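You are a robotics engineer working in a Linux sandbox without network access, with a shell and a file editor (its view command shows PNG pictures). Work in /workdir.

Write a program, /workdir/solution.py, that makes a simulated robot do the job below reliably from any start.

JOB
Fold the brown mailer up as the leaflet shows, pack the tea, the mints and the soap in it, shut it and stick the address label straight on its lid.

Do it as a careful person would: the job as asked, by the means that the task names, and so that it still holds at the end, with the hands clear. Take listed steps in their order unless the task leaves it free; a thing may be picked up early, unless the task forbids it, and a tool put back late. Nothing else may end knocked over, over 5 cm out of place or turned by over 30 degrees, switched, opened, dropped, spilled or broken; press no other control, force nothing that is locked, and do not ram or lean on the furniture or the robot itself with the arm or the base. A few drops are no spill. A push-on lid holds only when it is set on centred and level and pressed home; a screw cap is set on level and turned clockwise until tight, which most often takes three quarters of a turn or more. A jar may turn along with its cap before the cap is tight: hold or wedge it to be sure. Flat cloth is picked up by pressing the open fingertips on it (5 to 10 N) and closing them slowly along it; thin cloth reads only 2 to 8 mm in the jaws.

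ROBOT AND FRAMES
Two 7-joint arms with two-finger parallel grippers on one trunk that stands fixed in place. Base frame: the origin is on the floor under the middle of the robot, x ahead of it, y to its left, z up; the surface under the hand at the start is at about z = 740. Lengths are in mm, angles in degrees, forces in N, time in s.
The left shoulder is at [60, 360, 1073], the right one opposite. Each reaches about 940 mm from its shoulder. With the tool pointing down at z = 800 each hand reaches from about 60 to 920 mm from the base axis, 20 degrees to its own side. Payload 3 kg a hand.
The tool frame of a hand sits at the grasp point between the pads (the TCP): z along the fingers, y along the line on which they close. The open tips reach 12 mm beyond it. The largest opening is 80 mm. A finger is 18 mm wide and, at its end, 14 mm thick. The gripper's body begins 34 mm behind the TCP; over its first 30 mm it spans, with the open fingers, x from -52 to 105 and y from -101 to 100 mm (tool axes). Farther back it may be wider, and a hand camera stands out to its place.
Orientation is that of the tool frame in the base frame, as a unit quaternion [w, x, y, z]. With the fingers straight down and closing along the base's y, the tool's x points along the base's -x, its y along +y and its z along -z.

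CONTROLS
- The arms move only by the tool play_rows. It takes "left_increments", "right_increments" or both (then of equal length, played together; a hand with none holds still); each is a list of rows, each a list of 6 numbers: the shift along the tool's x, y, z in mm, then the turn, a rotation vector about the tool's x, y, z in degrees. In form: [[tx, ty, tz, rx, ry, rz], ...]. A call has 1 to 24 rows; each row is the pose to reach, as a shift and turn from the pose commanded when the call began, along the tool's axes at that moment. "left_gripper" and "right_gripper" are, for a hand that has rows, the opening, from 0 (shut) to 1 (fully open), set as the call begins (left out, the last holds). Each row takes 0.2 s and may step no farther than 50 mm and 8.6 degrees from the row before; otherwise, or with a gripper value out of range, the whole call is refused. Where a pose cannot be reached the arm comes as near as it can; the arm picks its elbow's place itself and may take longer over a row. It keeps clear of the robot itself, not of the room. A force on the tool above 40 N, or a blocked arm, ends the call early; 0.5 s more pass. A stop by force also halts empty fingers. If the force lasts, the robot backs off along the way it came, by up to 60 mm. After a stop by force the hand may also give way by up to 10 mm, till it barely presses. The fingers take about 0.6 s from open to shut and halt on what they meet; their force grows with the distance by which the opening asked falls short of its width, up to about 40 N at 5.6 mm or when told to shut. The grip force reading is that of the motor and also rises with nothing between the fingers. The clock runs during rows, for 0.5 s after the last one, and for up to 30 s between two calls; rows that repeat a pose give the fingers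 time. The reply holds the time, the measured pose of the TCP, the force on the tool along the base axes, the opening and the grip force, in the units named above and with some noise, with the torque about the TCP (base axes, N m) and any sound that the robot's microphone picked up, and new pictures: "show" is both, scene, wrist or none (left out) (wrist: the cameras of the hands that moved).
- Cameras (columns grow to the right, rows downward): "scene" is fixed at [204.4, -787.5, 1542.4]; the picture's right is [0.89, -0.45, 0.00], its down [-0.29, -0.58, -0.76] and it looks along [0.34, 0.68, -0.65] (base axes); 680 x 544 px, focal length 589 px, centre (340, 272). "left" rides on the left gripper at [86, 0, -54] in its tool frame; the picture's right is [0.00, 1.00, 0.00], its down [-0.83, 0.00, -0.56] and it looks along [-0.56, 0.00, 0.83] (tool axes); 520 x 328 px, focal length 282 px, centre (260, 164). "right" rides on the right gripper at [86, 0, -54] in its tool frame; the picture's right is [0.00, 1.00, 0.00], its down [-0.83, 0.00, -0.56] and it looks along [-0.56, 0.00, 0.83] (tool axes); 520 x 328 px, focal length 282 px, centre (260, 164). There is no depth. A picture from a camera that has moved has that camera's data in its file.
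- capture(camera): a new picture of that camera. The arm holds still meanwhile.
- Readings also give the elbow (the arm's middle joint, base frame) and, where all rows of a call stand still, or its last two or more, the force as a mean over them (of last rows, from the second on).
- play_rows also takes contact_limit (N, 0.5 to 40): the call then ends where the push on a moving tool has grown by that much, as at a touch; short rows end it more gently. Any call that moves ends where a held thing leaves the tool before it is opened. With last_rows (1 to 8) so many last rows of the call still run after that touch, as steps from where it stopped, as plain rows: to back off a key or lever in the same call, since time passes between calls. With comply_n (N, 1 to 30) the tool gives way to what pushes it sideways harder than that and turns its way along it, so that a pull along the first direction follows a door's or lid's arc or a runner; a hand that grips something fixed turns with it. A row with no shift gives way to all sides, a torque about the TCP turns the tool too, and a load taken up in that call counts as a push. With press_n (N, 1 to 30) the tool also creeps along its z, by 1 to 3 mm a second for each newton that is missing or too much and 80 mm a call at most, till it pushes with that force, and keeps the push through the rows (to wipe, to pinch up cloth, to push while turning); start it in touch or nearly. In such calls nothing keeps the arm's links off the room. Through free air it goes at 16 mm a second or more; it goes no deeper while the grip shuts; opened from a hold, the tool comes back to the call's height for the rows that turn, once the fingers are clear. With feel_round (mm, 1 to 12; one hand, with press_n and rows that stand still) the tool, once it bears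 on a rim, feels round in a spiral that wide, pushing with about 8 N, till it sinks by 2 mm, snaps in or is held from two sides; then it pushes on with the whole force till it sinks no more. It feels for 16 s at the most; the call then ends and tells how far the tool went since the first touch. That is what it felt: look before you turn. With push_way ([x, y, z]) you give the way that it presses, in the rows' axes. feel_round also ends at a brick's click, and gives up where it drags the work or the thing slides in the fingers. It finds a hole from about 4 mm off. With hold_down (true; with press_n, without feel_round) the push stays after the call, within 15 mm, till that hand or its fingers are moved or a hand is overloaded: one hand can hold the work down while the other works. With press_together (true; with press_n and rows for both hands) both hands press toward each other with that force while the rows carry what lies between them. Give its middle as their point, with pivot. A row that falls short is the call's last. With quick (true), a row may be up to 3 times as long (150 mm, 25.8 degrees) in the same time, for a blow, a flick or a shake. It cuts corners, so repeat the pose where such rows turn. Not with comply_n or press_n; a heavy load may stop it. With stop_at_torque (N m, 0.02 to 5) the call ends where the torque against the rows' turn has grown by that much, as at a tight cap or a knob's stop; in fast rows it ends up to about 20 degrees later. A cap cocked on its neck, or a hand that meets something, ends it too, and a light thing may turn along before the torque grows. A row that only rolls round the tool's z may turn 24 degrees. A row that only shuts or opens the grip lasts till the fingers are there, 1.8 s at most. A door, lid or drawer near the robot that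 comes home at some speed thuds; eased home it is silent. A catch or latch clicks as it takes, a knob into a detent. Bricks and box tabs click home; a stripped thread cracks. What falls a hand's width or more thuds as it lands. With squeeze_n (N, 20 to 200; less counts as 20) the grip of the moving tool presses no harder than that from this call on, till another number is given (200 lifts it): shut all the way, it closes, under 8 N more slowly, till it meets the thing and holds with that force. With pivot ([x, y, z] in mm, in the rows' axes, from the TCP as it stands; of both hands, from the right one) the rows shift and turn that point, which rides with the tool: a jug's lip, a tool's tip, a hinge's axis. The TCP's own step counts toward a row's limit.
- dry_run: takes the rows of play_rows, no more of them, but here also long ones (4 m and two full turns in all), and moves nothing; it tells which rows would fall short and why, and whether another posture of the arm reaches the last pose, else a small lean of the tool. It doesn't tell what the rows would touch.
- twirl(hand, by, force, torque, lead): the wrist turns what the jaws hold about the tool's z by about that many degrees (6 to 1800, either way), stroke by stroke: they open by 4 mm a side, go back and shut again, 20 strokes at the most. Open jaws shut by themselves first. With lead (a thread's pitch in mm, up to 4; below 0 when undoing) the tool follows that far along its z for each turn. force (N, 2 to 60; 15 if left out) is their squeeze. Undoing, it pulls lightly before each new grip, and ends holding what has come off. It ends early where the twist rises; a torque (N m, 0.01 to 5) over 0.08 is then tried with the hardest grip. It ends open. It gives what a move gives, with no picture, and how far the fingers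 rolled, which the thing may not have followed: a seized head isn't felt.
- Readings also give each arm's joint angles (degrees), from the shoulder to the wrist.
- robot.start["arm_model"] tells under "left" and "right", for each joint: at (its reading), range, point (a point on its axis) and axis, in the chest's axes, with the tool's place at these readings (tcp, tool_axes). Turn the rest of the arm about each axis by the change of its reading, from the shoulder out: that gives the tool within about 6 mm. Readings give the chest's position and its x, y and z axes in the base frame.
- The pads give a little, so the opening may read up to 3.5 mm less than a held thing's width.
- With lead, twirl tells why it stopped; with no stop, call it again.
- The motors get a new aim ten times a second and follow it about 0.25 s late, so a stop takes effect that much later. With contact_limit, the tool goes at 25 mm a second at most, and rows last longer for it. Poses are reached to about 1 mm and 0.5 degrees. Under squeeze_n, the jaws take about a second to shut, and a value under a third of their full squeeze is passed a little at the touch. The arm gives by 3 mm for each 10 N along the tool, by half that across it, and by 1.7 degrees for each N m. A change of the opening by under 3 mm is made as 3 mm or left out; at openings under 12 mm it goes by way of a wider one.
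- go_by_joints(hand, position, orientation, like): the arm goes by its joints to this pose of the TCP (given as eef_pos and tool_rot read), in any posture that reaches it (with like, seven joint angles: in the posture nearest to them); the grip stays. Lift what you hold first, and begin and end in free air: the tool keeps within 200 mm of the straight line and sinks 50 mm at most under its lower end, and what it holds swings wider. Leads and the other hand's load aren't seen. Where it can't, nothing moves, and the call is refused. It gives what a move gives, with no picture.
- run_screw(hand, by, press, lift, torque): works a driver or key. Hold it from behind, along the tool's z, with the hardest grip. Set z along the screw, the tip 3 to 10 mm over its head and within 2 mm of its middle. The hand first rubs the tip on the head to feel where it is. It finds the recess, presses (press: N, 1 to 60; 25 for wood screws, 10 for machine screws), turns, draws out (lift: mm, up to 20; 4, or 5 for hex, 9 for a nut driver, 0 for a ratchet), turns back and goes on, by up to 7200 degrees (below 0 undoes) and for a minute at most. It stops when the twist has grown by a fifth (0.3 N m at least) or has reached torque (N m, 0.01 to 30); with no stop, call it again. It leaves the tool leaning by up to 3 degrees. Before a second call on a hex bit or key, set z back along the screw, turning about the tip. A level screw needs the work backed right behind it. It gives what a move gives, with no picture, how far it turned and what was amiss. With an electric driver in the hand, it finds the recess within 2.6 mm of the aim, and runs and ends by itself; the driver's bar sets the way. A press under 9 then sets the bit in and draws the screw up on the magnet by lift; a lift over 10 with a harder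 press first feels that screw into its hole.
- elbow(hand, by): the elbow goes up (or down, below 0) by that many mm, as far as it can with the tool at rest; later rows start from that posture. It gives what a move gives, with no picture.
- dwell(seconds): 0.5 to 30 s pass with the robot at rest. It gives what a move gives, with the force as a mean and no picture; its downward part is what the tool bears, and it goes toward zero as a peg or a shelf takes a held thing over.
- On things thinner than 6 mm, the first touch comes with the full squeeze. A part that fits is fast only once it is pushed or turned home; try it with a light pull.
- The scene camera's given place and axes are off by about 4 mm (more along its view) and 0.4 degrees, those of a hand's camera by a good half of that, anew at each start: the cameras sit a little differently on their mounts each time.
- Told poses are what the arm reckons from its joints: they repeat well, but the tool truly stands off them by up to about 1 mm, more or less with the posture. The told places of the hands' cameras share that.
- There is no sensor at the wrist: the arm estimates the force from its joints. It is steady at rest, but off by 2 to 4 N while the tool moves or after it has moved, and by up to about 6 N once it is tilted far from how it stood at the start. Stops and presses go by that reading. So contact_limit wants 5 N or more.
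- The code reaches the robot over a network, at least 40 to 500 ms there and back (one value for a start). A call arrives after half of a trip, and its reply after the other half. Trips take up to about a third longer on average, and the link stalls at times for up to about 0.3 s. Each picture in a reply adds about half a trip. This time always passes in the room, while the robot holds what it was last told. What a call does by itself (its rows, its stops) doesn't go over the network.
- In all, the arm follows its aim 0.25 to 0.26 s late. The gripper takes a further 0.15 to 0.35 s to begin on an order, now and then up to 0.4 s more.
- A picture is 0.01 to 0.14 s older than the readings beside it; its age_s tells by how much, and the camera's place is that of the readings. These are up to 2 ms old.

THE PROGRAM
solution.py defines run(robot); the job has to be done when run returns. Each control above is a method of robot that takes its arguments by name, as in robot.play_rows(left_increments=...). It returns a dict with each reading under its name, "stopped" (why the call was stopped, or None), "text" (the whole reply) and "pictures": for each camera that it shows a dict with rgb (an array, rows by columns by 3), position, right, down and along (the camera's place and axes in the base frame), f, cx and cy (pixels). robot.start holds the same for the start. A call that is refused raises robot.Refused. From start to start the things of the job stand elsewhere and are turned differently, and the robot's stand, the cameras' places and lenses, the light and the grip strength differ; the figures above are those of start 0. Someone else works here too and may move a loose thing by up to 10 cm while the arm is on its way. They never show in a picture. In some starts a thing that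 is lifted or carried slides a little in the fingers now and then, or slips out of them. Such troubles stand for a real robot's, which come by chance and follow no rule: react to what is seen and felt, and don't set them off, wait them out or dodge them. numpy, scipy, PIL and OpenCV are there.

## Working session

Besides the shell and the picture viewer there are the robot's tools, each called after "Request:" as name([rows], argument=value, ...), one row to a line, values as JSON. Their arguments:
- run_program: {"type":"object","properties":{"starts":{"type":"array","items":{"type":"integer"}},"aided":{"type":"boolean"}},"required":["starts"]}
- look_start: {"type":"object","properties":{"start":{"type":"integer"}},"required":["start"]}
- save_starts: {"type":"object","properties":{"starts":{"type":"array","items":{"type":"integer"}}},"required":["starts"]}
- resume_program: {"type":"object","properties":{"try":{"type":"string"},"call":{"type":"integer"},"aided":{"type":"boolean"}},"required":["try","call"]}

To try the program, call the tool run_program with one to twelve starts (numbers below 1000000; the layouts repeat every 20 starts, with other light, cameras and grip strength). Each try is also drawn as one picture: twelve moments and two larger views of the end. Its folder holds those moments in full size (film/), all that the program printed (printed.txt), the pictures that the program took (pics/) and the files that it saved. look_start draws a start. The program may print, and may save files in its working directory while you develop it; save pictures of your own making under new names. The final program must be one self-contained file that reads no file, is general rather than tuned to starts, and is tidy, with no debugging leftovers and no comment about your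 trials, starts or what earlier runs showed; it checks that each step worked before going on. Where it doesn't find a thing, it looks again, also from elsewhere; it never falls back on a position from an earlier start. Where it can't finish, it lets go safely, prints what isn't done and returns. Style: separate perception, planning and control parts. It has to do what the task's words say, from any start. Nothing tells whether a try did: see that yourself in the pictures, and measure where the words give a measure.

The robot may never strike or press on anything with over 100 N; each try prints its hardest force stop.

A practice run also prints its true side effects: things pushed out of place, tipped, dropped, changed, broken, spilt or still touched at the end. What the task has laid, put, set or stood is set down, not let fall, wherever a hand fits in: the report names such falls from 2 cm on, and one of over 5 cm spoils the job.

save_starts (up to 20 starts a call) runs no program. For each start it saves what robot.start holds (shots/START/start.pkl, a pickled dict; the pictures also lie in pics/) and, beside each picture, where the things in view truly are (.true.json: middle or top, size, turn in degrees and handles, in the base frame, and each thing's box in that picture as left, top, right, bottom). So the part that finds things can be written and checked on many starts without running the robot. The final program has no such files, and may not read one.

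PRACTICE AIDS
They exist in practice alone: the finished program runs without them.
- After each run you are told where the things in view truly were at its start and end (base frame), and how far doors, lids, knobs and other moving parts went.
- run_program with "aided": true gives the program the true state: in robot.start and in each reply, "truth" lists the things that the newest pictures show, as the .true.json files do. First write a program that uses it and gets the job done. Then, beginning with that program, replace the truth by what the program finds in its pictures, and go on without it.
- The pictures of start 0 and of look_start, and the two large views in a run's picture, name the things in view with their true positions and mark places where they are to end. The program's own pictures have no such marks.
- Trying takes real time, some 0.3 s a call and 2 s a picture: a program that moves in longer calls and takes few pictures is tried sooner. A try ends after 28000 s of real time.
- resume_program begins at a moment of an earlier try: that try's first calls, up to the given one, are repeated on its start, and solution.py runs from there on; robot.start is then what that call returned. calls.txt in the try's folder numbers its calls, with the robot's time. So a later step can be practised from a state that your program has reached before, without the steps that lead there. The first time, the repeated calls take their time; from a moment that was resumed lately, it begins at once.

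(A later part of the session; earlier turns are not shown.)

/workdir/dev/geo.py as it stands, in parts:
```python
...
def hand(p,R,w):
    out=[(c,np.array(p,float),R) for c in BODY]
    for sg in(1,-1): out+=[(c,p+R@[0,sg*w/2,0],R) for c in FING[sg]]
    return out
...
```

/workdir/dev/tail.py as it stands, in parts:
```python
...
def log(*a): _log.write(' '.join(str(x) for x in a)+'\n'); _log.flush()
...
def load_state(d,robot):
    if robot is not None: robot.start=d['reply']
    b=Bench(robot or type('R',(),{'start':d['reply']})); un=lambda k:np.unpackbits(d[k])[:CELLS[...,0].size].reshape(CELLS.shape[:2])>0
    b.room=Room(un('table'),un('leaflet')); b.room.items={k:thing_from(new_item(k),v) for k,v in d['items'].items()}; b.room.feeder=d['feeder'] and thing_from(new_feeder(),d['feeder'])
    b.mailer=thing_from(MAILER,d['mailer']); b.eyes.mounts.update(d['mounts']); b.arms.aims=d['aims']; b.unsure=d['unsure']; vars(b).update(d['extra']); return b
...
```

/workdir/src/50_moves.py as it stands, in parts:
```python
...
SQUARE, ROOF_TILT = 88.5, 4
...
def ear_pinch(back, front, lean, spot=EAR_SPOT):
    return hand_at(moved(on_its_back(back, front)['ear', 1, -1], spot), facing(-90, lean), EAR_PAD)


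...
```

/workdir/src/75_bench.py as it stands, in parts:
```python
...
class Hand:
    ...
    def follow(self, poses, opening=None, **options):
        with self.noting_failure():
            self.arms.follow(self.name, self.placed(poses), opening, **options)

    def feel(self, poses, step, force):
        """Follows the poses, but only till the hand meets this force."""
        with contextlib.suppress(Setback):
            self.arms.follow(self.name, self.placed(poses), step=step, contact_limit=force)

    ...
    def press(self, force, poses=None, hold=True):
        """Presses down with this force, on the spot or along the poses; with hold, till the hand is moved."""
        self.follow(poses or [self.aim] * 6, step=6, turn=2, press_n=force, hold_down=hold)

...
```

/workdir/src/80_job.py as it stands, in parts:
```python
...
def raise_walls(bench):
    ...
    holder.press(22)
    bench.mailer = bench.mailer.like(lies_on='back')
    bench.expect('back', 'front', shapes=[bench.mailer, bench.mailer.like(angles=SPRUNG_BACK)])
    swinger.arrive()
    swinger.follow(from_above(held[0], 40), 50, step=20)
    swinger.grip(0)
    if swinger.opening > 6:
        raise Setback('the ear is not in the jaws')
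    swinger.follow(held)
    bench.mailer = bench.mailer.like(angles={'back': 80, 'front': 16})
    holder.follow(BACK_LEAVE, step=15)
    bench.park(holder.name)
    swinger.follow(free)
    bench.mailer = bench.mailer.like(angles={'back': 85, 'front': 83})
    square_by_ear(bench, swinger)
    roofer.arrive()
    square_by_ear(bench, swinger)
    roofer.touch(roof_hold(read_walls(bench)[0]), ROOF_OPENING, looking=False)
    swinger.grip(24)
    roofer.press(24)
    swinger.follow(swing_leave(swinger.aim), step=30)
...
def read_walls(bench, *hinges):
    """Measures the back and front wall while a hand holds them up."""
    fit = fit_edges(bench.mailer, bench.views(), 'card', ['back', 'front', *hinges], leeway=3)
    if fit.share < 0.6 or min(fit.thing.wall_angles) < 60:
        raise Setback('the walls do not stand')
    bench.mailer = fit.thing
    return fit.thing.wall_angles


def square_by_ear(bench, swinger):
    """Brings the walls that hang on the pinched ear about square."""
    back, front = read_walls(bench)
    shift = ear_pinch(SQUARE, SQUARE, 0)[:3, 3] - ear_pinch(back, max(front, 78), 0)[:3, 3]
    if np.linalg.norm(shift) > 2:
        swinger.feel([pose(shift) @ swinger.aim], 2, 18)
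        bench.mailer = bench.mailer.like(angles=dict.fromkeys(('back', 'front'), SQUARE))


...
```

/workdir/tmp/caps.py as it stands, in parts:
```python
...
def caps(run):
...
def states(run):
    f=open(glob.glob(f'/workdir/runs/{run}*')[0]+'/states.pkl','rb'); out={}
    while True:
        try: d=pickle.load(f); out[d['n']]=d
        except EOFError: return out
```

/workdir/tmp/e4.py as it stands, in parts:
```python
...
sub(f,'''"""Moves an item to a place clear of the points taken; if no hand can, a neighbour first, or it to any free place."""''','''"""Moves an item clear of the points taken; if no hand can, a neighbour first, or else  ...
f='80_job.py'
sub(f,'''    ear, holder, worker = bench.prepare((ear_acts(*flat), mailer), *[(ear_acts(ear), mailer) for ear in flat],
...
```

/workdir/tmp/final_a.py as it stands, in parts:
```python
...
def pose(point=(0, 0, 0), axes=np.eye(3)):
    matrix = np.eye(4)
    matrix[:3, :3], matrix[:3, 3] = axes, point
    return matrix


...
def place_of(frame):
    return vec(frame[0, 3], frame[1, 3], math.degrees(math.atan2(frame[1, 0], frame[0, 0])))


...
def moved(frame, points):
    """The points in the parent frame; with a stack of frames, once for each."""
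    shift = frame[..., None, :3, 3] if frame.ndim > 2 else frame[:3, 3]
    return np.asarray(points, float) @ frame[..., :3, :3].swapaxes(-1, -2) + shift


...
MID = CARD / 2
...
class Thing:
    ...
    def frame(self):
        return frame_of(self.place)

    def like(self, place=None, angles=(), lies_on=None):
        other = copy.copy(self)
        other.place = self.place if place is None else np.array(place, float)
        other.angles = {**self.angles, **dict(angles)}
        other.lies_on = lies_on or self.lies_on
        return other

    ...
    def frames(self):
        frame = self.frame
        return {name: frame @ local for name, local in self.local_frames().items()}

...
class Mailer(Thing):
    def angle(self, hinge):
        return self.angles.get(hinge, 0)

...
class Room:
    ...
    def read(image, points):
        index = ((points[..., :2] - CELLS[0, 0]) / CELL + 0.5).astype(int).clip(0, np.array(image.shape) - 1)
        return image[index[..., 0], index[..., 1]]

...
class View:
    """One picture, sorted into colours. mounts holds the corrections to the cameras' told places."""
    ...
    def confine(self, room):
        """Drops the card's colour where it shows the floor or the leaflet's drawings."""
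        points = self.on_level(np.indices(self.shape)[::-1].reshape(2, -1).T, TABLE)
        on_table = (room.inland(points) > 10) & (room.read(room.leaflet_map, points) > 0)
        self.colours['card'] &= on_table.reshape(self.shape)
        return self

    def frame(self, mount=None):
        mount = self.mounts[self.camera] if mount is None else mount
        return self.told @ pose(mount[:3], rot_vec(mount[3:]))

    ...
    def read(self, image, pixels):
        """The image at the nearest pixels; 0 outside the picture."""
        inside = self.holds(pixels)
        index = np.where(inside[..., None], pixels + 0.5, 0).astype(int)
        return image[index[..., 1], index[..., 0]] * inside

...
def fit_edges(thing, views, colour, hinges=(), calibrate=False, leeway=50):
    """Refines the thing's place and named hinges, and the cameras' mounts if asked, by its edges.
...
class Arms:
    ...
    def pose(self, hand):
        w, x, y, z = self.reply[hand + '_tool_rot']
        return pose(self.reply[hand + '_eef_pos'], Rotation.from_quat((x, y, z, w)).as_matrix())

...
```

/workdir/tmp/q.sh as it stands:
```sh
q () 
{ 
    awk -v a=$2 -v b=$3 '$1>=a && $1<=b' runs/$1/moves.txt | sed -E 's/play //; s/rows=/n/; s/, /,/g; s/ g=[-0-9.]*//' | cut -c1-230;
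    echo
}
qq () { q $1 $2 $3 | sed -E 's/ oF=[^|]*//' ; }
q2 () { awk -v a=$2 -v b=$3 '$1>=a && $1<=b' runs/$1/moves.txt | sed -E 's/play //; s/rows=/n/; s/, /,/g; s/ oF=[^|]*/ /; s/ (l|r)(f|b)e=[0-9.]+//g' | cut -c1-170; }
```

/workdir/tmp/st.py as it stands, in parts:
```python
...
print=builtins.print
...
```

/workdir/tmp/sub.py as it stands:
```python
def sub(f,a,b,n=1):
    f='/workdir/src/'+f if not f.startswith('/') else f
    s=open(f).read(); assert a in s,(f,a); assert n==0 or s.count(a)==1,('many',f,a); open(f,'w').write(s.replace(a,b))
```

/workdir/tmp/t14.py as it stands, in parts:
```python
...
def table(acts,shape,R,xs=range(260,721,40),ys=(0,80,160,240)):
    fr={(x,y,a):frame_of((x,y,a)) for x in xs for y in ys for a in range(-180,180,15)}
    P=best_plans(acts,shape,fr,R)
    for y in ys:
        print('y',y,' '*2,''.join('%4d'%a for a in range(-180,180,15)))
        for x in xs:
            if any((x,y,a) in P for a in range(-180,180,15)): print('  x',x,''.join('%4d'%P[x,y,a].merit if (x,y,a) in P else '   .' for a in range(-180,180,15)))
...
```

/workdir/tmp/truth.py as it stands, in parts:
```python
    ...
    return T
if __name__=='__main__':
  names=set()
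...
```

```bash
cd /workdir && sed -n 1,160p src/20_things.py
```

```text
# ======================================================================================
# Models of the things
# ======================================================================================

# A flat slab; all but the first of a thing hang on a parent by a hinge (point, direction).
Part = namedtuple('Part', 'outline low high colour parent hinge', defaults=(None, None))

# The mailer's frame: origin under the middle of the base, x along it, y toward the lid.
CARD = 3.0
MID = CARD / 2
HALF_DEPTH = 61.5
WALL_HEIGHT = 65.1
LID_LENGTH = 119.5
SIDE_HINGE = 103.2
EAR_HINGE, EAR_LENGTH = 99.9, 57.6
WING_HINGE, WING_LENGTH = 92.0, 56.0
LID_HINGE = HALF_DEPTH + WALL_HEIGHT
TUCK_HINGE = LID_HINGE + LID_LENGTH
EARS = [('ear', side, end) for end in SIDES for side in SIDES]
FLAPS = EARS + [('wing', side) for side in SIDES]

ITEM_SIZES = {'tea': (72, 46, 21), 'mints': (62, 42, 18), 'soap': (70, 48, 21)}
FEEDER_SIZE = (120, 118, 75)
LABEL_SIZE = (62, 85)
LABEL_AHEAD = 42.0
LEAFLET_HEIGHT, LEAFLET_SLOPE = 270, 0.34

CELL = 5.0
CELLS = np.stack(np.meshgrid(np.arange(0, 1250, CELL), np.arange(-900, 900, CELL), indexing='ij'), -1)


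def rectangle(x0, x1, y0, y1):
    return np.array([(x0, y0), (x1, y0), (x1, y1), (x0, y1)], float)


def centred(size, y=0):
    return rectangle(-size[0] / 2, size[0] / 2, y - size[1] / 2, y + size[1] / 2)


def mailer_parts():
    def panel(outline, parent=None, hinge=None):
        return Part(np.array(outline, float), 0, CARD, 'card', parent, hinge)

    def both_halves(half):
        return half + [(-x, y) for x, y in reversed(half)]

    parts = {
        'base': panel(centred((2 * SIDE_HINGE, 2 * HALF_DEPTH))),
        'front': panel(both_halves([(5, -118), (10, -126.7), (100, -126.7), (100, -HALF_DEPTH)]),
                       'base', ((0, -HALF_DEPTH), (-1, 0))),
        'back': panel(rectangle(-100, 100, HALF_DEPTH, LID_HINGE), 'base', ((0, HALF_DEPTH), (1, 0))),
        'lid': panel(rectangle(-WING_HINGE, WING_HINGE, LID_HINGE, TUCK_HINGE), 'back', ((0, LID_HINGE), (1, 0))),
        'tuck': panel(both_halves([(87.3, TUCK_HINGE), (87.3, 285), (82, 298), (68, 304)]),
                      'lid', ((0, TUCK_HINGE), (1, 0))),
    }
    ear = [(EAR_HINGE, 65), (154, 65), (157.5, 68.5), (157.5, 109), (133, 123), (EAR_HINGE, 125)]
    lining = [(238.3, 21), (241, 23), (241, 42), (238.3, 44), (238.3, 56.3), (175, 59)]
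    wing = [(WING_HINGE, 129.5), (100, 129.5), (112, 135), (125, 146), (137, 161), (148, 179), (148, 220),
            (WING_HINGE, 239)]
    for side in SIDES:
        def flap(outline, parent, hinge_x):
            return panel(np.array(outline) * (side, 1), parent, ((side * hinge_x, 0), (0, -side)))

        parts['ear', side, -1] = flap(np.array(ear) * (1, -1), 'front', EAR_HINGE)
        parts['ear', side, 1] = flap(ear, 'back', EAR_HINGE)
        parts['wall', side] = flap(rectangle(SIDE_HINGE, 168.3, -63, 63), 'base', SIDE_HINGE)
        parts['rim', side] = flap(rectangle(168.3, 175, -59.3, 59.3), ('wall', side), 168.3)
        parts['lining', side] = flap(lining + [(x, -y) for x, y in reversed(lining)], ('rim', side), 175)
        parts['wing', side] = flap(wing, 'lid', WING_HINGE)
    return parts


class Thing:
    """Slabs that stand at a place on the table, with the angles of the hinges between them."""

    def __init__(self, parts, place=None):
        self.parts, self.place = parts, place
        self.angles = {}
        self.lies_on = next(iter(parts))

    @property
    def frame(self):
        return frame_of(self.place)

    def like(self, place=None, angles=(), lies_on=None):
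        other = copy.copy(self)
        other.place = self.place if place is None else np.array(place, float)
        other.angles = {**self.angles, **dict(angles)}
        other.lies_on = lies_on or self.lies_on
        return other

    def local_frames(self):
        frames = {}
        for name, part in self.parts.items():
            frames[name] = np.eye(4) if part.parent is None else frames[part.parent]
            if self.angles.get(name):
                point, direction = part.hinge
                bend = rot_vec(vec(*direction, 0) * self.angles[name])
                frames[name] = frames[name] @ turned_about(vec(*point, MID), bend)
        level = np.linalg.inv(frames[self.lies_on])
        return {name: level @ frame for name, frame in frames.items()}

    def frames(self):
        frame = self.frame
        return {name: frame @ local for name, local in self.local_frames().items()}

    def outline_points(self, spacing=20):
        """Points along the edges of all slabs, in the thing's own frame."""
        frames = self.local_frames()
        return np.vstack([moved(frames[name], lifted(along_outline(part.outline, spacing)[0], part.high))
                          for name, part in self.parts.items()])


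class Mailer(Thing):
    def angle(self, hinge):
        return self.angles.get(hinge, 0)

    def stands(self, flap):
        return self.angle(flap) > 78

    def side_shape(self, side):
        """The angle of a side wall that is not locked, and of its lining from it."""
        angles = self.angle(('wall', side)), self.angle(('rim', side)) + self.angle(('lining', side))
        return tuple(min(angle, 90) * (angle > 8) for angle in angles)

    def rolled_in(self, side):
        return self.angle(('wall', side)) > 80 and self.angle(('rim', side)) > 45 and min(self.wall_angles) > 75

    def locked(self, side):
        return all(self.angle(hinge) == angle for hinge, angle in side_locked(side).items())

    @property
    def wall_angles(self):
        return max(self.angle('back'), 0), max(self.angle('front'), 0)

    @property
    def boxed(self):
        return self.lies_on == 'base' and all(map(self.locked, SIDES))

    @property
    def shut(self):
        return bool(self.angle('lid') > 80 and self.angle('lid') + self.angle('tuck') > 160)


def side_locked(side):
    return {('wall', side): 90, ('rim', side): 80, ('lining', side): 99.5}


def side_sprung(side):
    """How a side wall comes back when it was rolled in but not locked."""
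    return {('wall', side): 50, ('rim', side): 40, ('lining', side): 66}


def lifted(points, height):
    return np.c_[points, np.full(len(points), float(height))]


def along_outline(outline, spacing):
    """Points along a polygon, and its direction at each."""
    points, directions = [], []
```

```bash
cd /workdir && cat dev/tail.py; ls runs/*/caps.pkl | wc -l; ls tmp/*.py | tr '\n' ' '
```

```text
# ---- development wrapper (not part of the final program)
import sys,pickle,base64,zlib,time,traceback,builtins
STATE=None; STOP=None; TRIES=5
_log=open('log.txt','w')
def log(*a): _log.write(' '.join(str(x) for x in a)+'\n'); _log.flush()
def print(*a): log('PRINT',*a); builtins.print(*a)
np.set_printoptions(precision=1,suppress=True,linewidth=200)
TN={'front':'front wall','back':'back wall','lid':'lid','tuck':'tuck flap'}
for _s,_n in((1,'right'),(-1,'left')):
    TN.update({('ear',_s,-1):_n+' front ear',('ear',_s,1):_n+' back ear',('wall',_s):_n+' outer wall',('rim',_s):_n+' wall top',('lining',_s):_n+' inner wall',('wing',_s):_n+' lid wing'})
class Logged:
    def __init__(s,robot,n=0):
        s.r=robot; s.start=robot.start; s.Refused=robot.Refused; s.n=n; s.T={}; s.take(s.start); s.t=0
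    def take(s,r):
        t=r.get('truth') or []
        t=t['things'] if isinstance(t,dict) else t
        for x in t: s.T[x['name'].replace('brown mailer ','')]=dict(x,n=getattr(s,'n',0))
    def changes(s):
        out=[]; old=s.__dict__.setdefault('old',{})
        for k,t in s.T.items():
            if 'now' in t and abs(t['now']-old.get(k,0))>0.25: old[k]=t['now']; out.append('%s=%s'%(''.join(w[0] for w in k.split()),t['now']))
            elif 'now' not in t and 'centre' in t and k not in TN.values() and k!='inside':
                v=[*t['centre'],t.get('yaw',0)]
                if max(abs(a-b) for a,b in zip(v,old.get(k,[0]*4)))>1.5: old[k]=v; out.append('%s@%s'%(k.split()[-1],','.join('%d'%x for x in v)))
        return ' '.join(out)
    def __getattr__(s,name):
        def call(**kw):
            try: r=getattr(s.r,name)(**kw)
            except s.Refused as e: s.n+=1; log('   #%d REFUSED'%s.n,name,str(e)[:200]); raise
            s.n+=1; s.take(r); s.t=r.get('time',s.t)
            ex=[l for l in r.get('text','').split('\n') if l and not l.startswith(('time','left_','right_','chest','left joints','right joints','stops so far'))]
            if ex and name!='capture': log('   #%d'%s.n,name,' / '.join(ex)[:150])
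            if name=='go_by_joints' and abs(vec(*kw['like'])-r[kw['hand']+'_joint angles']).max()>25: log('   #%d off like'%s.n,vec(*kw['like']).round(),vec(*r[kw['hand']+'_joint angles']).round())
            if name=='capture':
                c=kw['camera']; p=dict(r['pictures'][c]); p.pop('rgb')
                with open('caps.pkl','ab') as o: pickle.dump((s.n,c,p,r.get('truth')),o)
            else:
                h=kw.get('hand') or ('left' if 'left_increments' in kw else 'right')
                with open('moves.txt','a') as o: o.write(f"{s.n} {name[:4]} {h[0]} rows={len(kw.get(h+'_increments',[]))} p={r[h+'_eef_pos']} F={r[h+'_wrist_force']} w={r[h+'_grip_width']} g={r[h+'_grip_force']} oF={r[OTHER[h]+'_wrist_force']} q={[round(x) for x in r[h+'_joint angles']]} | {s.changes()}\n")
            return r
        return call
def thing_data(t): return t and (t.place,t.angles,t.lies_on)
def thing_from(base,d): return d and base.like(*d) if d and d[0] is not None else base
def save_state(b,n):
    r=b.room; rep={k:v for k,v in b.arms.reply.items() if k not in('pictures','truth')}
    d=dict(n=n,mailer=thing_data(b.mailer),table=np.packbits(r.inland_map>0),leaflet=np.packbits(r.leaflet_map<0),items={k:thing_data(v) for k,v in r.items.items()},feeder=thing_data(r.feeder),mounts=b.eyes.mounts,reply=rep,aims=b.arms.aims,unsure=b.unsure,
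           extra={k:v for k,v in vars(b).items() if isinstance(v,(bool,int,float,str,set))})
    with open('states.pkl','ab') as o: pickle.dump(d,o)
def load_state(d,robot):
    if robot is not None: robot.start=d['reply']
    b=Bench(robot or type('R',(),{'start':d['reply']})); un=lambda k:np.unpackbits(d[k])[:CELLS[...,0].size].reshape(CELLS.shape[:2])>0
    b.room=Room(un('table'),un('leaflet')); b.room.items={k:thing_from(new_item(k),v) for k,v in d['items'].items()}; b.room.feeder=d['feeder'] and thing_from(new_feeder(),d['feeder'])
    b.mailer=thing_from(MAILER,d['mailer']); b.eyes.mounts.update(d['mounts']); b.arms.aims=d['aims']; b.unsure=d['unsure']; vars(b).update(d['extra']); return b
def compare(r,m,tag,keys=None):
    T={k:t for k,t in r.T.items() if t['n']>=r.n-1}; t=T.get('brown mailer'); err=''
    if t: err='err %s yaw %.1f'%(moved(m.frames()['base'],(0,0,MID))-t['centre'],wrapped(m.place[2]-t['yaw']))
    ab=lambda k:''.join(w[0] for w in TN[k].split())
    A=' '.join('%s=%.0f/%s'%(ab(k),m.angle(k),T[TN[k]].get('now') if TN[k] in T else '?') for k in TN if k in(keys or ()) or (TN[k] in T and abs(T[TN[k]].get('now',0)-m.angle(k))>4))
    log('  #%d %s'%(r.n,tag),m.place,m.lies_on,err,A)
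def run(robot):
    d=STATE and pickle.loads(zlib.decompress(base64.b64decode(STATE))); r=Logged(robot,d['n'] if d else 0)
    b=load_state(d,r) if d else Bench(r); G=globals(); t0=time.time()
    def wrap(owner,name,after=None,before=None):
        f=owner[name] if isinstance(owner,dict) else getattr(owner,name)
        def g(*a,**k):
            if before: before(*a,**k)
            x=f(*a,**k)
            if after: after(x,*a,**k)
            return x
        g.__name__=name
        owner.__setitem__(name,g) if isinstance(owner,dict) else setattr(owner,name,g)
    class Stop(BaseException): pass
    for name in('fold_ear','raise_walls','lock_second_side','seat_side','fold_wing','set_upright','pack_item','shut_lid','take_label','lay_label','press_label'):
        def enter(b,name=name):
            save_state(b,r.n); log('== %s #%d t=%.0f real=%.0f'%(name,r.n,r.t,time.time()-t0))
            if name==STOP: raise Stop
        wrap(G,name,before=enter)
    def fl(x,t,v,c,room):
        if len(v)==1 and c in ITEM_SIZES or c=='white' and x is None: log('   refound #%d'%r.n,c,x and x.place,r.T.get(c,{}).get('centre'),r.T.get(c,{}).get('yaw'))
    wrap(G,'refound',fl); wrap(G,'read_item',lambda x,n,v,room:log('   read_item #%d'%r.n,n,len(v),x and (x.thing.place,x.thing.parts[n].high,round(x.share,2),round(x.doubt,1)),*[r.T.get(n,{}).get(k) for k in('centre','yaw','tilt')]))
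    wrap(Bench,'survey',lambda x,b:compare(r,b.mailer,'survey'))
    wrap(G,'read_mailer',lambda m,shapes,views,room,hinges:compare(r,m,'look',hinges) if m else log('  #%d look FAILED'%r.n))
    wrap(G,'fit_edges',lambda x,m,v,c,h=(),**k:sys._getframe(2).f_code.co_name.startswith('read_walls') and compare(r,x.thing,'square %.2f %.1f %.1f'%(x.share,x.doubt,x.thing.angle('back')),('back','front',*h)))
    wrap(Bench,'prepare',lambda x,b,*a,**k:log('  plan',x[0] if not isinstance(x[0],Plan) else x[0].act.subject,''.join(h.name[0] for h in x[1:]),b.mailer.place,'merit %.0f'%merits.get(id(x[1].post),0)))
    merits={}
    wrap(G,'best_plan',lambda p,*a:p and merits.update({id(p.posts[0]):p.merit}))
    wrap(Bench,'slide',before=lambda b,p:log('  slide #%d'%r.n,p.posts[0].hand,'merit %.0f'%p.merit,b.mailer.place,'->',place_of(b.mailer.frame@p.act.subject[0][-1]@np.linalg.inv(p.act.subject[0][0]))))
    wrap(Bench,'pick',lambda x,b,n,*hs:log('  picked #%d'%r.n,n,b.load.hand.name,place_of(b.load.hand.frame),r.T.get(n,{}).get('centre'),r.T.get(n,{}).get('yaw'),b.load.hand.opening))
    try: (G.get('experiment') or do_job)(b)
    except Stop: pass
    except Exception: print(traceback.format_exc())
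    log('END #%d t=%.0f real=%.0f'%(r.n,r.t,time.time()-t0))
    if r.T:
        for h in HANDS: r.capture(camera=h)
        for k in('brown mailer','inside','lid','tuck flap','address label',*ITEM_SIZES):
            t=r.T.get(k)
            if t and t['n']>=r.n-1: log('   ',k,*[t[x] for x in('centre','yaw','tilt','now','foot_top_z') if x in t])
92
tmp/arm_old.py tmp/body.py tmp/body2.py tmp/caps.py tmp/col.py tmp/e1.py tmp/e10.py tmp/e11.py tmp/e12.py tmp/e13.py tmp/e14.py tmp/e15.py tmp/e2.py tmp/e3.py tmp/e4.py tmp/e5.py tmp/e6.py tmp/e7.py tmp/e8.py tmp/e9.py tmp/ed.py tmp/ends.py tmp/final_a.py tmp/fksum.py tmp/gp.py tmp/knock.py tmp/lab.py tmp/lay.py tmp/lays.py tmp/lib0.py tmp/lib1.py tmp/maps.py tmp/mont.py tmp/p1.py tmp/p2.py tmp/pk.py tmp/rect.py tmp/rim.py tmp/rim2.py tmp/s1.py tmp/st.py tmp/sub.py tmp/sv.py tmp/t1.py tmp/t10.py tmp/t11.py tmp/t12.py tmp/t13.py tmp/t14.py tmp/t15.py tmp/t16.py tmp/t17.py tmp/t18.py tmp/t19.py tmp/t2.py tmp/t20.py tmp/t21.py tmp/t22.py tmp/t23.py tmp/t24.py tmp/t25.py tmp/t26.py tmp/t27.py tmp/t28.py tmp/t29.py tmp/t3.py tmp/t30.py tmp/t31.py tmp/t4.py tmp/t5.py tmp/t6.py tmp/t7.py tmp/t8.py tmp/t9.py tmp/truth.py tmp/unused.py tmp/why.py tmp/x1.py tmp/xl.py 
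```

```bash
cd /workdir && cat tmp/caps.py; echo ------; cat tmp/t31.py | head -30; echo -----; cat tmp/sub.py
```

```text
import sys,glob,pickle,time; sys.path+=['/workdir','/workdir/tmp']
from solution import *
np.set_printoptions(precision=1,suppress=True,linewidth=200)
def caps(run):
    d=glob.glob(f'/workdir/runs/{run}*')[0]; f=open(d+'/caps.pkl','rb'); out=[]
    F=[p for p in sorted(glob.glob(d+'/pics/*.png'),key=lambda f:int(f.split('/')[-1].split('_')[0])) if not p.split('/')[-1].startswith('000')]
    while True:
        try: out.append(list(pickle.load(f)))
        except EOFError: break
    F=F[-len(out):]
    for o,p in zip(out,F):
        assert p.endswith(o[1]+'.png'),(p,o[:2])
        o[2]['rgb']=cv2.imread(p)[...,::-1].copy(); o[3]={t['name'].replace('brown mailer ',''):t for t in o[3] or []}
    return out
def tplace(t): return vec(*t['centre'][:2],t['yaw'])
def overlay(view,rgb,things,scale=2):
    im=cv2.resize(rgb[...,::-1],None,fx=scale,fy=scale,interpolation=cv2.INTER_CUBIC)
    for th in things:
        for n,F in th.frames().items():
            p=th.parts[n]
            for z in {p.high}|({p.low} if p.high-p.low>5 else set()):
                q=(view.project(moved(F,lifted(p.outline,z)))+.5)*scale-.5
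                cv2.polylines(im,[np.round(q.clip(-5000,5000)*16).astype(np.int32)],True,(0,0,255),1,cv2.LINE_AA,4)
    return im
ab=lambda k:''.join(w[0] for w in k.split())
def angles(T,keys=None): return {ab(k):v['now'] for k,v in T.items() if 'now' in v and (keys is None or ab(k) in keys)}
def states(run):
    f=open(glob.glob(f'/workdir/runs/{run}*')[0]+'/states.pkl','rb'); out={}
    while True:
        try: d=pickle.load(f); out[d['n']]=d
        except EOFError: return out
------
from st import *
for run,n,pl,h,q,o in (('074_start27',233,(578.8,-98.2,90.6),'left',(-9,24,61,151,-120,64,-25),(0,19,24,124,0,56,-156)),):
    b=state(run,n); m=b.mailer.like(pl); p=best_plan(side_acts(m,1),m,m.frame,b.room); print(p.merit,[(x.hand,x.joints,x.after[0,0]) for x in p.posts])
    g=ball_gaps(arm_balls(h,vec(*q)),arm_balls(OTHER[h],vec(*o))); i=np.unravel_index(g.argmin(),g.shape); print(g.min(),BALLS[i[0]],BALLS[i[1]])
for nm,H in (('ridge',RIDGE_HOLD),('roof',roof_hold())):
  for fl in EITHER:
    F=spaced(side_fold()[0],side_fold(),20,8)
    G=ball_gaps(hand_balls(np.array(F)),hand_balls(H@fl),RADII[ON_HAND],RADII[ON_HAND]).min((1,2)); print(nm,G.min(),G.argmin(),len(F))
print([f[:3,3] for f in F[:25:2]])
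-----
def sub(f,a,b,n=1):
    f='/workdir/src/'+f if not f.startswith('/') else f
    s=open(f).read(); assert a in s,(f,a); assert n==0 or s.count(a)==1,('many',f,a); open(f,'w').write(s.replace(a,b))
```

```bash
cd /workdir && cat tmp/st.py; cat > tmp/t32.py <<'E'
from caps import *
import re,os
from multiprocessing import Pool
def one(run):
    L=open(f'/workdir/runs/{run}/log.txt').read().split('\n'); out=[]
    if not any(' square ' in l for l in L): return out
    try: C={c[0]:c for c in caps(run)}; S=states(run)
    except Exception as e: return out
    cur=None
    for l in L:
        m=re.match(r'== raise_walls #(\d+)',l)
        if m: b=load_state(S[int(m[1])],None); cur=None; k=0
        m=re.match(r'\s+plan \S+ [lr]{4} \[(.*?)\]',l)
        if m: cur=b.mailer.like([float(x) for x in m[1].split()],{'back':85,'front':83},'back')
        m=re.match(r'\s+#(\d+) square',l)
        if m and cur is not None and k<3:
            k+=1; n=int(m[1]); V=[View(C[i][1],C[i][2],b.eyes.mounts).confine(b.room) for i in(n-1,n)]
            T={**C[n-1][3],**C[n][3]}; tb=T.get('back wall',{}).get('now'); tf=T.get('front wall',{}).get('now')
            fits=[fit_edges(cur.like(place_of(cur.frame@pose((0,s,0))),{'back':cur.angle('back')-0.75*s,'front':min(cur.angle('front')+s/2,92)}),V,'card',['back','front'],leeway=3) for s in (0,8,16,24,32)]
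            best=max(fits,key=lambda f:f.share+0.05*(f is fits[0])); cur=best.thing.like(angles={'back':88.5,'front':88.5})
            e=lambda f:np.linalg.norm(moved(f.thing.frames()['base'],(0,0,MID))-T['brown mailer']['centre'])
            out.append((run,n,tb,tf,[(f.share,f.thing.angle('back'),f.thing.angle('front'),e(f)) for f in fits],fits.index(best)))
    return out
if __name__=='__main__':
    runs=[r for r in sorted(os.listdir('/workdir/runs')) if int(r[:3])>=77 and os.path.exists(f'/workdir/runs/{r}/caps.pkl')]
    R=sum(Pool(4).map(one,runs),[]); pickle.dump(R,open('/workdir/tmp/t32.pkl','wb'))
    print(len(R))
    for run,n,tb,tf,F,i in R:
        if i or F[0][0]<0.8 or (tb and abs(F[0][1]-tb)>3): print(run,n,'true',tb,tf,'->',i,' | '.join('%.2f b%.0f f%.0f e%.0f'%f for f in F))
E
cd tmp && nproc && time python t32.py
```

```text
import sys,pickle,glob,os
os.chdir('/workdir/tmp'); sys.path.insert(0,'/workdir')
from solution import *
import solution as S
def state(run,n):
    f=open(glob.glob(f'/workdir/runs/{run}*')[0]+'/states.pkl','rb')
    while (d:=pickle.load(f))['n']!=n: pass
    return load_state(d,None)
print=builtins.print
def why(leg,hand,place,R,n=2):
    for after in leg.afters:
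        path=as_right(hand,frame_of(place)@leg.before@leg.path@after); idx,j=postures_at(path[:1],6); T=[j]
        if not len(j): print(hand,'no posture'); continue
        for k in range(len(path)): T.append(followed(T[-1],np.repeat(path[k:k+1],len(j),0)))
        T=np.stack(T[1:],1); d=np.abs(np.diff(T,axis=1,prepend=T[:,:1]))
        M=np.concatenate([T-JOINT_LOW,JOINT_HIGH-T,40-1.2*d],2); B=arm_balls(hand,T); c=arm_clearance(B,R,not leg.at_feeder)/2
        o=ball_gaps(B,arm_balls(OTHER[hand],PARKED)).min((-1,-2))/2
        M=np.concatenate([M,c[...,None],o[...,None]],2); m=M.min((1,2)); names=[f'q{i}{w}' for w in('lo','hi','jump') for i in range(1,8)]+['clear','other']
        for i in np.argsort(-m)[:n]:
            mm=M[i].min(0); o=np.argsort(mm)[:3]
            print('   ',hand[0],T[i,0].round(),[(names[a],int(mm[a]),int(M[i,:,a].argmin())) for a in o])
2
138
077_start40 151 true 87.0 86.7 -> 0 0.79 b88 f86 e2 | 0.82 b88 f87 e1 | 0.63 b81 f94 e7 | 0.65 b76 f95 e11 | 0.56 b72 f97 e15
077_start40 177 true 79.5 92.2 -> 0 0.78 b82 f92 e3 | 0.79 b80 f92 e1 | 0.76 b80 f92 e1 | 0.76 b79 f93 e2 | 0.77 b79 f93 e2
077_start40 181 true 87.2 89.7 -> 0 0.78 b88 f89 e2 | 0.80 b88 f90 e2 | 0.64 b85 f92 e2 | 0.50 b79 f97 e9 | 0.57 b74 f96 e14
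077_start40 212 true 86.8 89.5 -> 0 0.77 b88 f90 e1 | 0.77 b86 f93 e2 | 0.65 b81 f95 e6 | 0.66 b76 f95 e11 | 0.53 b72 f95 e16
077_start40 215 true 87.5 88.5 -> 0 0.75 b89 f89 e2 | 0.72 b87 f91 e2 | 0.62 b82 f94 e6 | 0.63 b77 f94 e11 | 0.54 b73 f94 e15
077_start42 251 true 87.3 86.5 -> 1 0.91 b88 f86 e1 | 0.97 b86 f87 e2 | 0.84 b84 f89 e4 | 0.63 b76 f94 e12 | 0.59 b72 f95 e16
082_start47 167 true 73.2 87.2 -> 4 0.83 b79 f87 e4 | 0.91 b73 f90 e3 | 0.91 b73 f95 e3 | 0.91 b72 f96 e3 | 0.92 b72 f95 e3
082_start58 146 true 73.7 86.1 -> 1 0.83 b83 f66 e4 | 0.95 b75 f90 e2 | 0.93 b73 f95 e3 | 0.93 b73 f96 e3 | 0.94 b73 f96 e3
082_start58 152 true 79.4 92.2 -> 1 0.32 b87 f85 e11 | 0.91 b78 f94 e3 | 0.90 b78 f94 e3 | 0.90 b78 f94 e3 | 0.81 b66 f99 e16
082_start58 155 true 87.2 89.3 -> 2 0.87 b88 f90 e2 | 0.98 b86 f91 e2 | 0.98 b86 f91 e2 | 0.58 b75 f98 e14 | 0.54 b71 f98 e18
082_start60 151 true 87.3 86.6 -> 0 0.79 b89 f85 e2 | 0.67 b86 f88 e1 | 0.56 b81 f92 e7 | 0.64 b76 f94 e12 | 0.59 b71 f96 e16
082_start60 154 true 86.1 89.2 -> 0 0.79 b88 f88 e2 | 0.82 b87 f88 e1 | 0.64 b81 f93 e6 | 0.64 b76 f86 e10 | 0.60 b72 f98 e14
085_start61 188 true 88.9 86.5 -> 0 0.78 b89 f89 e1 | 0.78 b88 f89 e1 | 0.60 b82 f94 e8 | 0.60 b77 f95 e12 | 0.56 b73 f96 e16
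085_start69 172 true 88.0 87.0 -> 1 0.93 b89 f88 e1 | 0.98 b87 f88 e1 | 0.94 b87 f89 e2 | 0.65 b77 f95 e12 | 0.65 b73 f96 e16
085_start70 240 true 90.5 84.0 -> 1 0.83 b91 f84 e1 | 0.89 b90 f86 e2 | 0.80 b84 f92 e8 | 0.57 b79 f93 e13 | 0.60 b75 f96 e17
085_start80 147 true 0.3 None -> 0 0.42 b78 f84 e77 | 0.40 b77 f86 e77 | 0.37 b76 f88 e76 | 0.21 b58 f94 e73 | 0.06 b61 f92 e83
088_start100 275 true 78.5 92.2 -> 4 0.83 b83 f85 e6 | 0.91 b79 f86 e2 | 0.93 b78 f90 e2 | 0.93 b78 f98 e2 | 0.96 b77 f98 e2
096_start105 227 true 75.5 87.5 -> 3 0.72 b83 f83 e7 | 0.80 b75 f87 e1 | 0.78 b75 f87 e2 | 0.81 b75 f88 e2 | 0.44 b80 f81 e8
096_start105 232 true 81.3 92.2 -> 0 0.74 b80 f93 e2 | 0.69 b79 f94 e3 | 0.56 b73 f96 e9 | 0.49 b69 f97 e14 | 0.57 b64 f97 e18
096_start105 274 true 68.5 92.2 -> 4 0.30 b92 f82 e16 | 0.34 b88 f86 e12 | 0.98 b69 f92 e2 | 0.98 b69 f93 e2 | 0.98 b68 f93 e2
096_start105 315 true 41.5 52.9 -> 0 0.83 b65 f83 e25 | 0.78 b64 f87 e25 | 0.78 b63 f91 e24 | 0.73 b61 f92 e23 | 0.19 b28 f92 e26
096_start105 319 true 41.5 52.9 -> 0 0.34 b83 f89 e44 | 0.32 b82 f90 e44 | 0.17 b68 f92 e38 | 0.06 b70 f92 e53 | 0.03 b65 f92 e54
096_start105 347 true 66.4 88.6 -> 4 0.29 b89 f84 e14 | 0.81 b70 f87 e3 | 0.85 b69 f93 e3 | 0.89 b69 f95 e3 | 0.94 b69 f94 e3
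096_start109 165 true 11.6 None -> 0 0.68 b44 f81 e34 | 0.68 b44 f86 e34 | 0.48 b61 f90 e51 | 0.65 b39 f92 e29 | 0.08 b61 f92 e73
real	2m3.991s
user	3m59.831s
sys	0m2.642s
```

```bash
cd /workdir && for f in runs/0[7-9]*/log.txt; do awk -v f=$f '/^== /{w=($2=="raise_walls"); p=0} w&&/ plan /{p=1} w&&p&&/held thing/{print f,$0; s=1} p&&/ square /{if(s)print "     ",$0; p=0; s=0}' $f; done | cut -c1-170; . tmp/q.sh; q2 096_start109 156 164; q2 096_start105 304 313
```

```text
runs/085_start80/log.txt    #140 play_rows stopped in row 12 (left hand): the held thing left the tool; the commanded pose is now the measured one
        #147 square 0.42 0.9 77.6 [600.3 -78.8 100.3] back err [-47.3  -8.4  59.6] yaw -0.7 fw=84/? bw=78/0.3
runs/096_start105/log.txt    #307 play_rows stopped in row 21 (right hand): the held thing left the tool; the commanded pose is now the measured one
        #315 square 0.83 0.8 64.9 [280.4  -1.6 -69.9] back err [19.7  6.6 14.2] yaw 0.1 fw=83/52.9 bw=65/41.5
runs/096_start109/log.txt    #159 play_rows stopped in row 21 (right hand): the held thing left the tool; the commanded pose is now the measured one
        #165 square 0.68 0.7 44.4 [359.4  -3.8 -89.4] back err [14.9 -0.6 30.5] yaw -0.4 fw=81/? bw=44/11.6
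156 go_b r n0 p=[255.3,-101.8,941.0] F=[-1.2,-1.6,0.4] w=79.9 g=0.0 | 
157 r n8 p=[256.1,-102.1,790.5] F=[-0.9,-0.5,1.6] w=50.0 g=0.0 | 
158 r n4 p=[256.5,-101.8,790.8] F=[-1.0,1.3,1.6] w=2.9 g=35.5 |
159 r n24 p=[373.3,-101.5,909.1] F=[-0.2,0.2,-0.6] w=0.0 g=27.1 | mailer@362,-3,754,-89 l=0.5 bw=11.6 low=0.8 row=0.6
160 r n13 p=[448.2,-101.1,904.6] F=[-0.8,0.0,-0.8] w=0.0 g=27.1 | low=1.1 row=0.9
161 l n12 p=[547.3,88.7,849.3] F=[1.5,0.0,-3.2] w=56.3 g=0.0 | 
162 go_b l n0 p=[487.8,382.2,1128.2] F=[0.7,1.2,-2.5] w=56.3 g=0.0 | fw=1.0
163 r n20 p=[466.9,-101.5,819.2] F=[-1.6,0.3,0.5] w=0.0 g=27.2 | 
304 go_b r n0 p=[337.2,-87.4,999.7] F=[-0.6,-1.3,-0.1] w=49.6 g=0.0 | 
305 r n8 p=[337.0,-87.0,848.8] F=[-0.8,-0.5,-0.5] w=49.6 g=0.1 | 
306 r n4 p=[337.5,-86.5,847.9] F=[0.7,1.7,-0.3] w=2.8 g=44.9 | fw=53.3
307 r n24 p=[368.7,-75.5,854.5] F=[-1.1,-1.7,-1.2] w=0.0 g=34.6 | mailer@295,4,784,-70 fw=52.9 bw=42.7
308 r n14 p=[411.5,-59.6,847.5] F=[-0.2,-1.4,-0.5] w=0.0 g=34.5 | bw=42.0
309 l n12 p=[426.2,147.5,851.9] F=[-0.3,-2.6,0.7] w=55.9 g=0.0 | bw=41.5
310 go_b l n0 p=[428.5,230.0,821.2] F=[-0.7,-2.1,-1.5] w=55.9 g=0.0 | 
311 go_b l n0 p=[464.5,309.1,875.9] F=[0.1,-1.6,-1.3] w=55.9 g=0.0 | 
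312 go_b l n0 p=[488.2,382.6,1128.3] F=[-0.1,-1.0,-1.7] w=55.9 g=0.0 | 
313 r n20 p=[416.4,-58.2,819.1] F=[1.7,-0.9,-1.0] w=0.0 g=34.3 | 
```

```bash
cd /workdir && python - <<'E'
import sys; sys.path.insert(0,'tmp')
from sub import sub
sub('80_job.py','''    """Measures the back and front wall while a hand holds them up."""
    fit = fit_edges(bench.mailer, bench.views(), 'card', ['back', 'front', *hinges], leeway=3)
''','''    """Measures the back and front wall while a hand holds them up; the mailer may have slid along under that hand."""
    mailer, views = bench.mailer, bench.views()
    slid = mailer.like(place_of(mailer.frame @ pose((0, 24, 0))), {'back': mailer.angle('back') - 18, 'front': 92})
    fit, other = [fit_edges(shape, views, 'card', ['back', 'front', *hinges], leeway=3) for shape in (mailer, slid)]
    if other.share > fit.share + 0.05:
        fit = other
''')
sub('80_job.py','''    """Brings the walls that hang on the pinched ear about square."""
    back, front = read_walls(bench)
    shift = ear_pinch(SQUARE, SQUARE, 0)[:3, 3] - ear_pinch(back, max(front, 78), 0)[:3, 3]
    if np.linalg.norm(shift) > 2:
        swinger.feel([pose(shift) @ swinger.aim], 2, 18)
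        bench.mailer''','''    """Brings the walls that hang on the pinched ear about square. A mailer that slides is pressed on the table."""
    back, front = read_walls(bench)
    shift = ear_pinch(SQUARE, SQUARE, 0)[:3, 3] - ear_pinch(back, np.clip(front, 78, 92), 0)[:3, 3]
    if np.linalg.norm(shift) > 2:
        if back < 78:
            swinger.press(18, [swinger.aim] * 6 + [pose(shift) @ swinger.aim], hold=False)
        else:
            swinger.feel([pose(shift) @ swinger.aim], 2, 18)
        bench.mailer''')
sub('80_job.py','swinger.follow(held)','swinger.follow(held, carrying=True)')
sub('80_job.py','swinger.follow(free)','swinger.follow(free, carrying=True)')
E
./dv 096_start105 240 stop=lock_second_side; grep -n '^240' runs/096_start105/calls.txt | cut -c1-100; sed -n 239,242p runs/096_start105/calls.txt | cut -c1-100
```

```text
240:240 539.4 s capture
239 539.1 s capture
240 539.4 s capture
241 571.8 s go_by_joints
242 573.1 s play_rows
```

Request:
resume_program(try="096_start105", call=240, aided=true)

```text
start 105: the program ran to its end; ended at 854 s after 144 calls; force stops 0; side effects: none; picture: runs/097_start105/film.png
truly, at the start (base frame, mm): brown mailer middle [470.0, -62.0, 741.0], turned 27.0 degrees; tea middle [479.0, 287.0, 750.0], turned 126.0 degrees; brown mailer inside top [468.0, -58.0, 743.0], turned 27.0 degrees; mints middle [306.0, 231.0, 749.0], turned 35.0 degrees; soap middle [368.0, 364.0, 750.0], turned -58.0 degrees; address label middle [556.0, -341.0, 815.0], turned -93.0 degrees; brown mailer front wall middle [513.0, -145.0, 741.0], turned to 0.0 degrees (shut 90.0, open 0.0); brown mailer left front ear middle [399.0, -202.0, 741.0], turned to -0.0 degrees (shut 90.0, open 0.0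); label feeder middle [596.0, -343.0, 777.0], turned -93.0 degrees; brown mailer right lid wing middle [488.0, 158.0, 741.0], turned to 0.0 degrees (shut 90.0, open 0.0); brown mailer tuck flap middle [344.0, 183.0, 741.0], turned to -0.0 degrees (shut 90.0, open 0.0); brown mailer right front ear middle [626.0, -86.0, 741.0], turned to -0.0 degrees (shut 90.0, open 0.0); brown mailer left outer wall middle [349.0, -124.0, 741.0], turned to 0.0 degrees (shut 90.0, open 0.0); brown mailer lid middle [385.0, 104.0, 741.0], turned to -0.0 degrees (shut 90.0, open 0.0); brown mailer left wall top middle [317.0, -140.0, 741.0], turned to 0.0 degrees (shut 90.0, open 0.0); brown mailer right outer wall middle [591.0, 0.0, 741.0], turned to 0.0 degrees (shut 90.0, open 0.0)
truly, at the end (base frame, mm): brown mailer middle [359.0, -30.0, 803.0], turned -111.0 degrees; tea middle [480.0, 568.0, 750.0], turned 126.0 degrees; brown mailer inside top [361.0, -31.0, 799.0], turned -111.0 degrees; mints middle [608.0, 562.0, 749.0], turned -25.0 degrees; soap middle [368.0, 364.0, 750.0], turned -58.0 degrees; address label middle [556.0, -341.0, 815.0], turned -93.0 degrees; label feeder middle [596.0, -343.0, 777.0], turned -93.0 degrees; brown mailer right inner wall middle [372.0, -218.0, 805.0], turned to 1.3 degrees (shut 90.0, open 0.0); brown mailer right front ear middle [352.0, -134.0, 838.0], turned to 90.1 degrees (shut 90.0, open 0.0); brown mailer right outer wall middle [338.0, -156.0, 804.0], turned to 48.1 degrees (shut 90.0, open 0.0); brown mailer right lid wing middle [437.0, -184.0, 742.0], turned to 0.2 degrees (shut 90.0, open 0.0); brown mailer front wall middle [388.0, -41.0, 865.0], turned to 89.6 degrees (shut 90.0, open 0.0)
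truly, parts that move: brown mailer front wall turns from 90 (shut) to 0 (open) degrees: 0 at the start, -11.1 to 92.2 on the way, 89.6 at the end; brown mailer left front ear turns from 90 (shut) to 0 (open) degrees: -0 at the start, -0 to 168.4 on the way, 89.6 at the end; brown mailer right lid wing turns from 90 (shut) to 0 (open) degrees: 0 at the start, 0 to 0.3 on the way, 0.2 at the end; brown mailer tuck flap turns from 90 (shut) to 0 (open) degrees: -0 at the start, -0 to 0.5 on the way, 0.5 at the end; brown mailer right front ear turns from 90 (shut) to 0 (open) degrees: -0 at the start, -0 to 167.7 on the way, 90.1 at the end; brown mailer left outer wall turns from 90 (shut) to 0 (open) degrees: 0 at the start, 0 to 90.5 on the way, 89.7 at the end; brown mailer lid turns from 90 (shut) to 0 (open) degrees: -0 at the start, -0 to 3.5 on the way, 0.2 at the end; brown mailer left wall top turns from 90 (shut) to 0 (open) degrees: 0 at the start, 0 to 99.6 on the way, 79.6 at the end
raise the walls: right hand out of reach, approached as far as the arm can: row 24 (row 24: the arm is stretched; short by 17.0 mm and 2.0 degrees)
```

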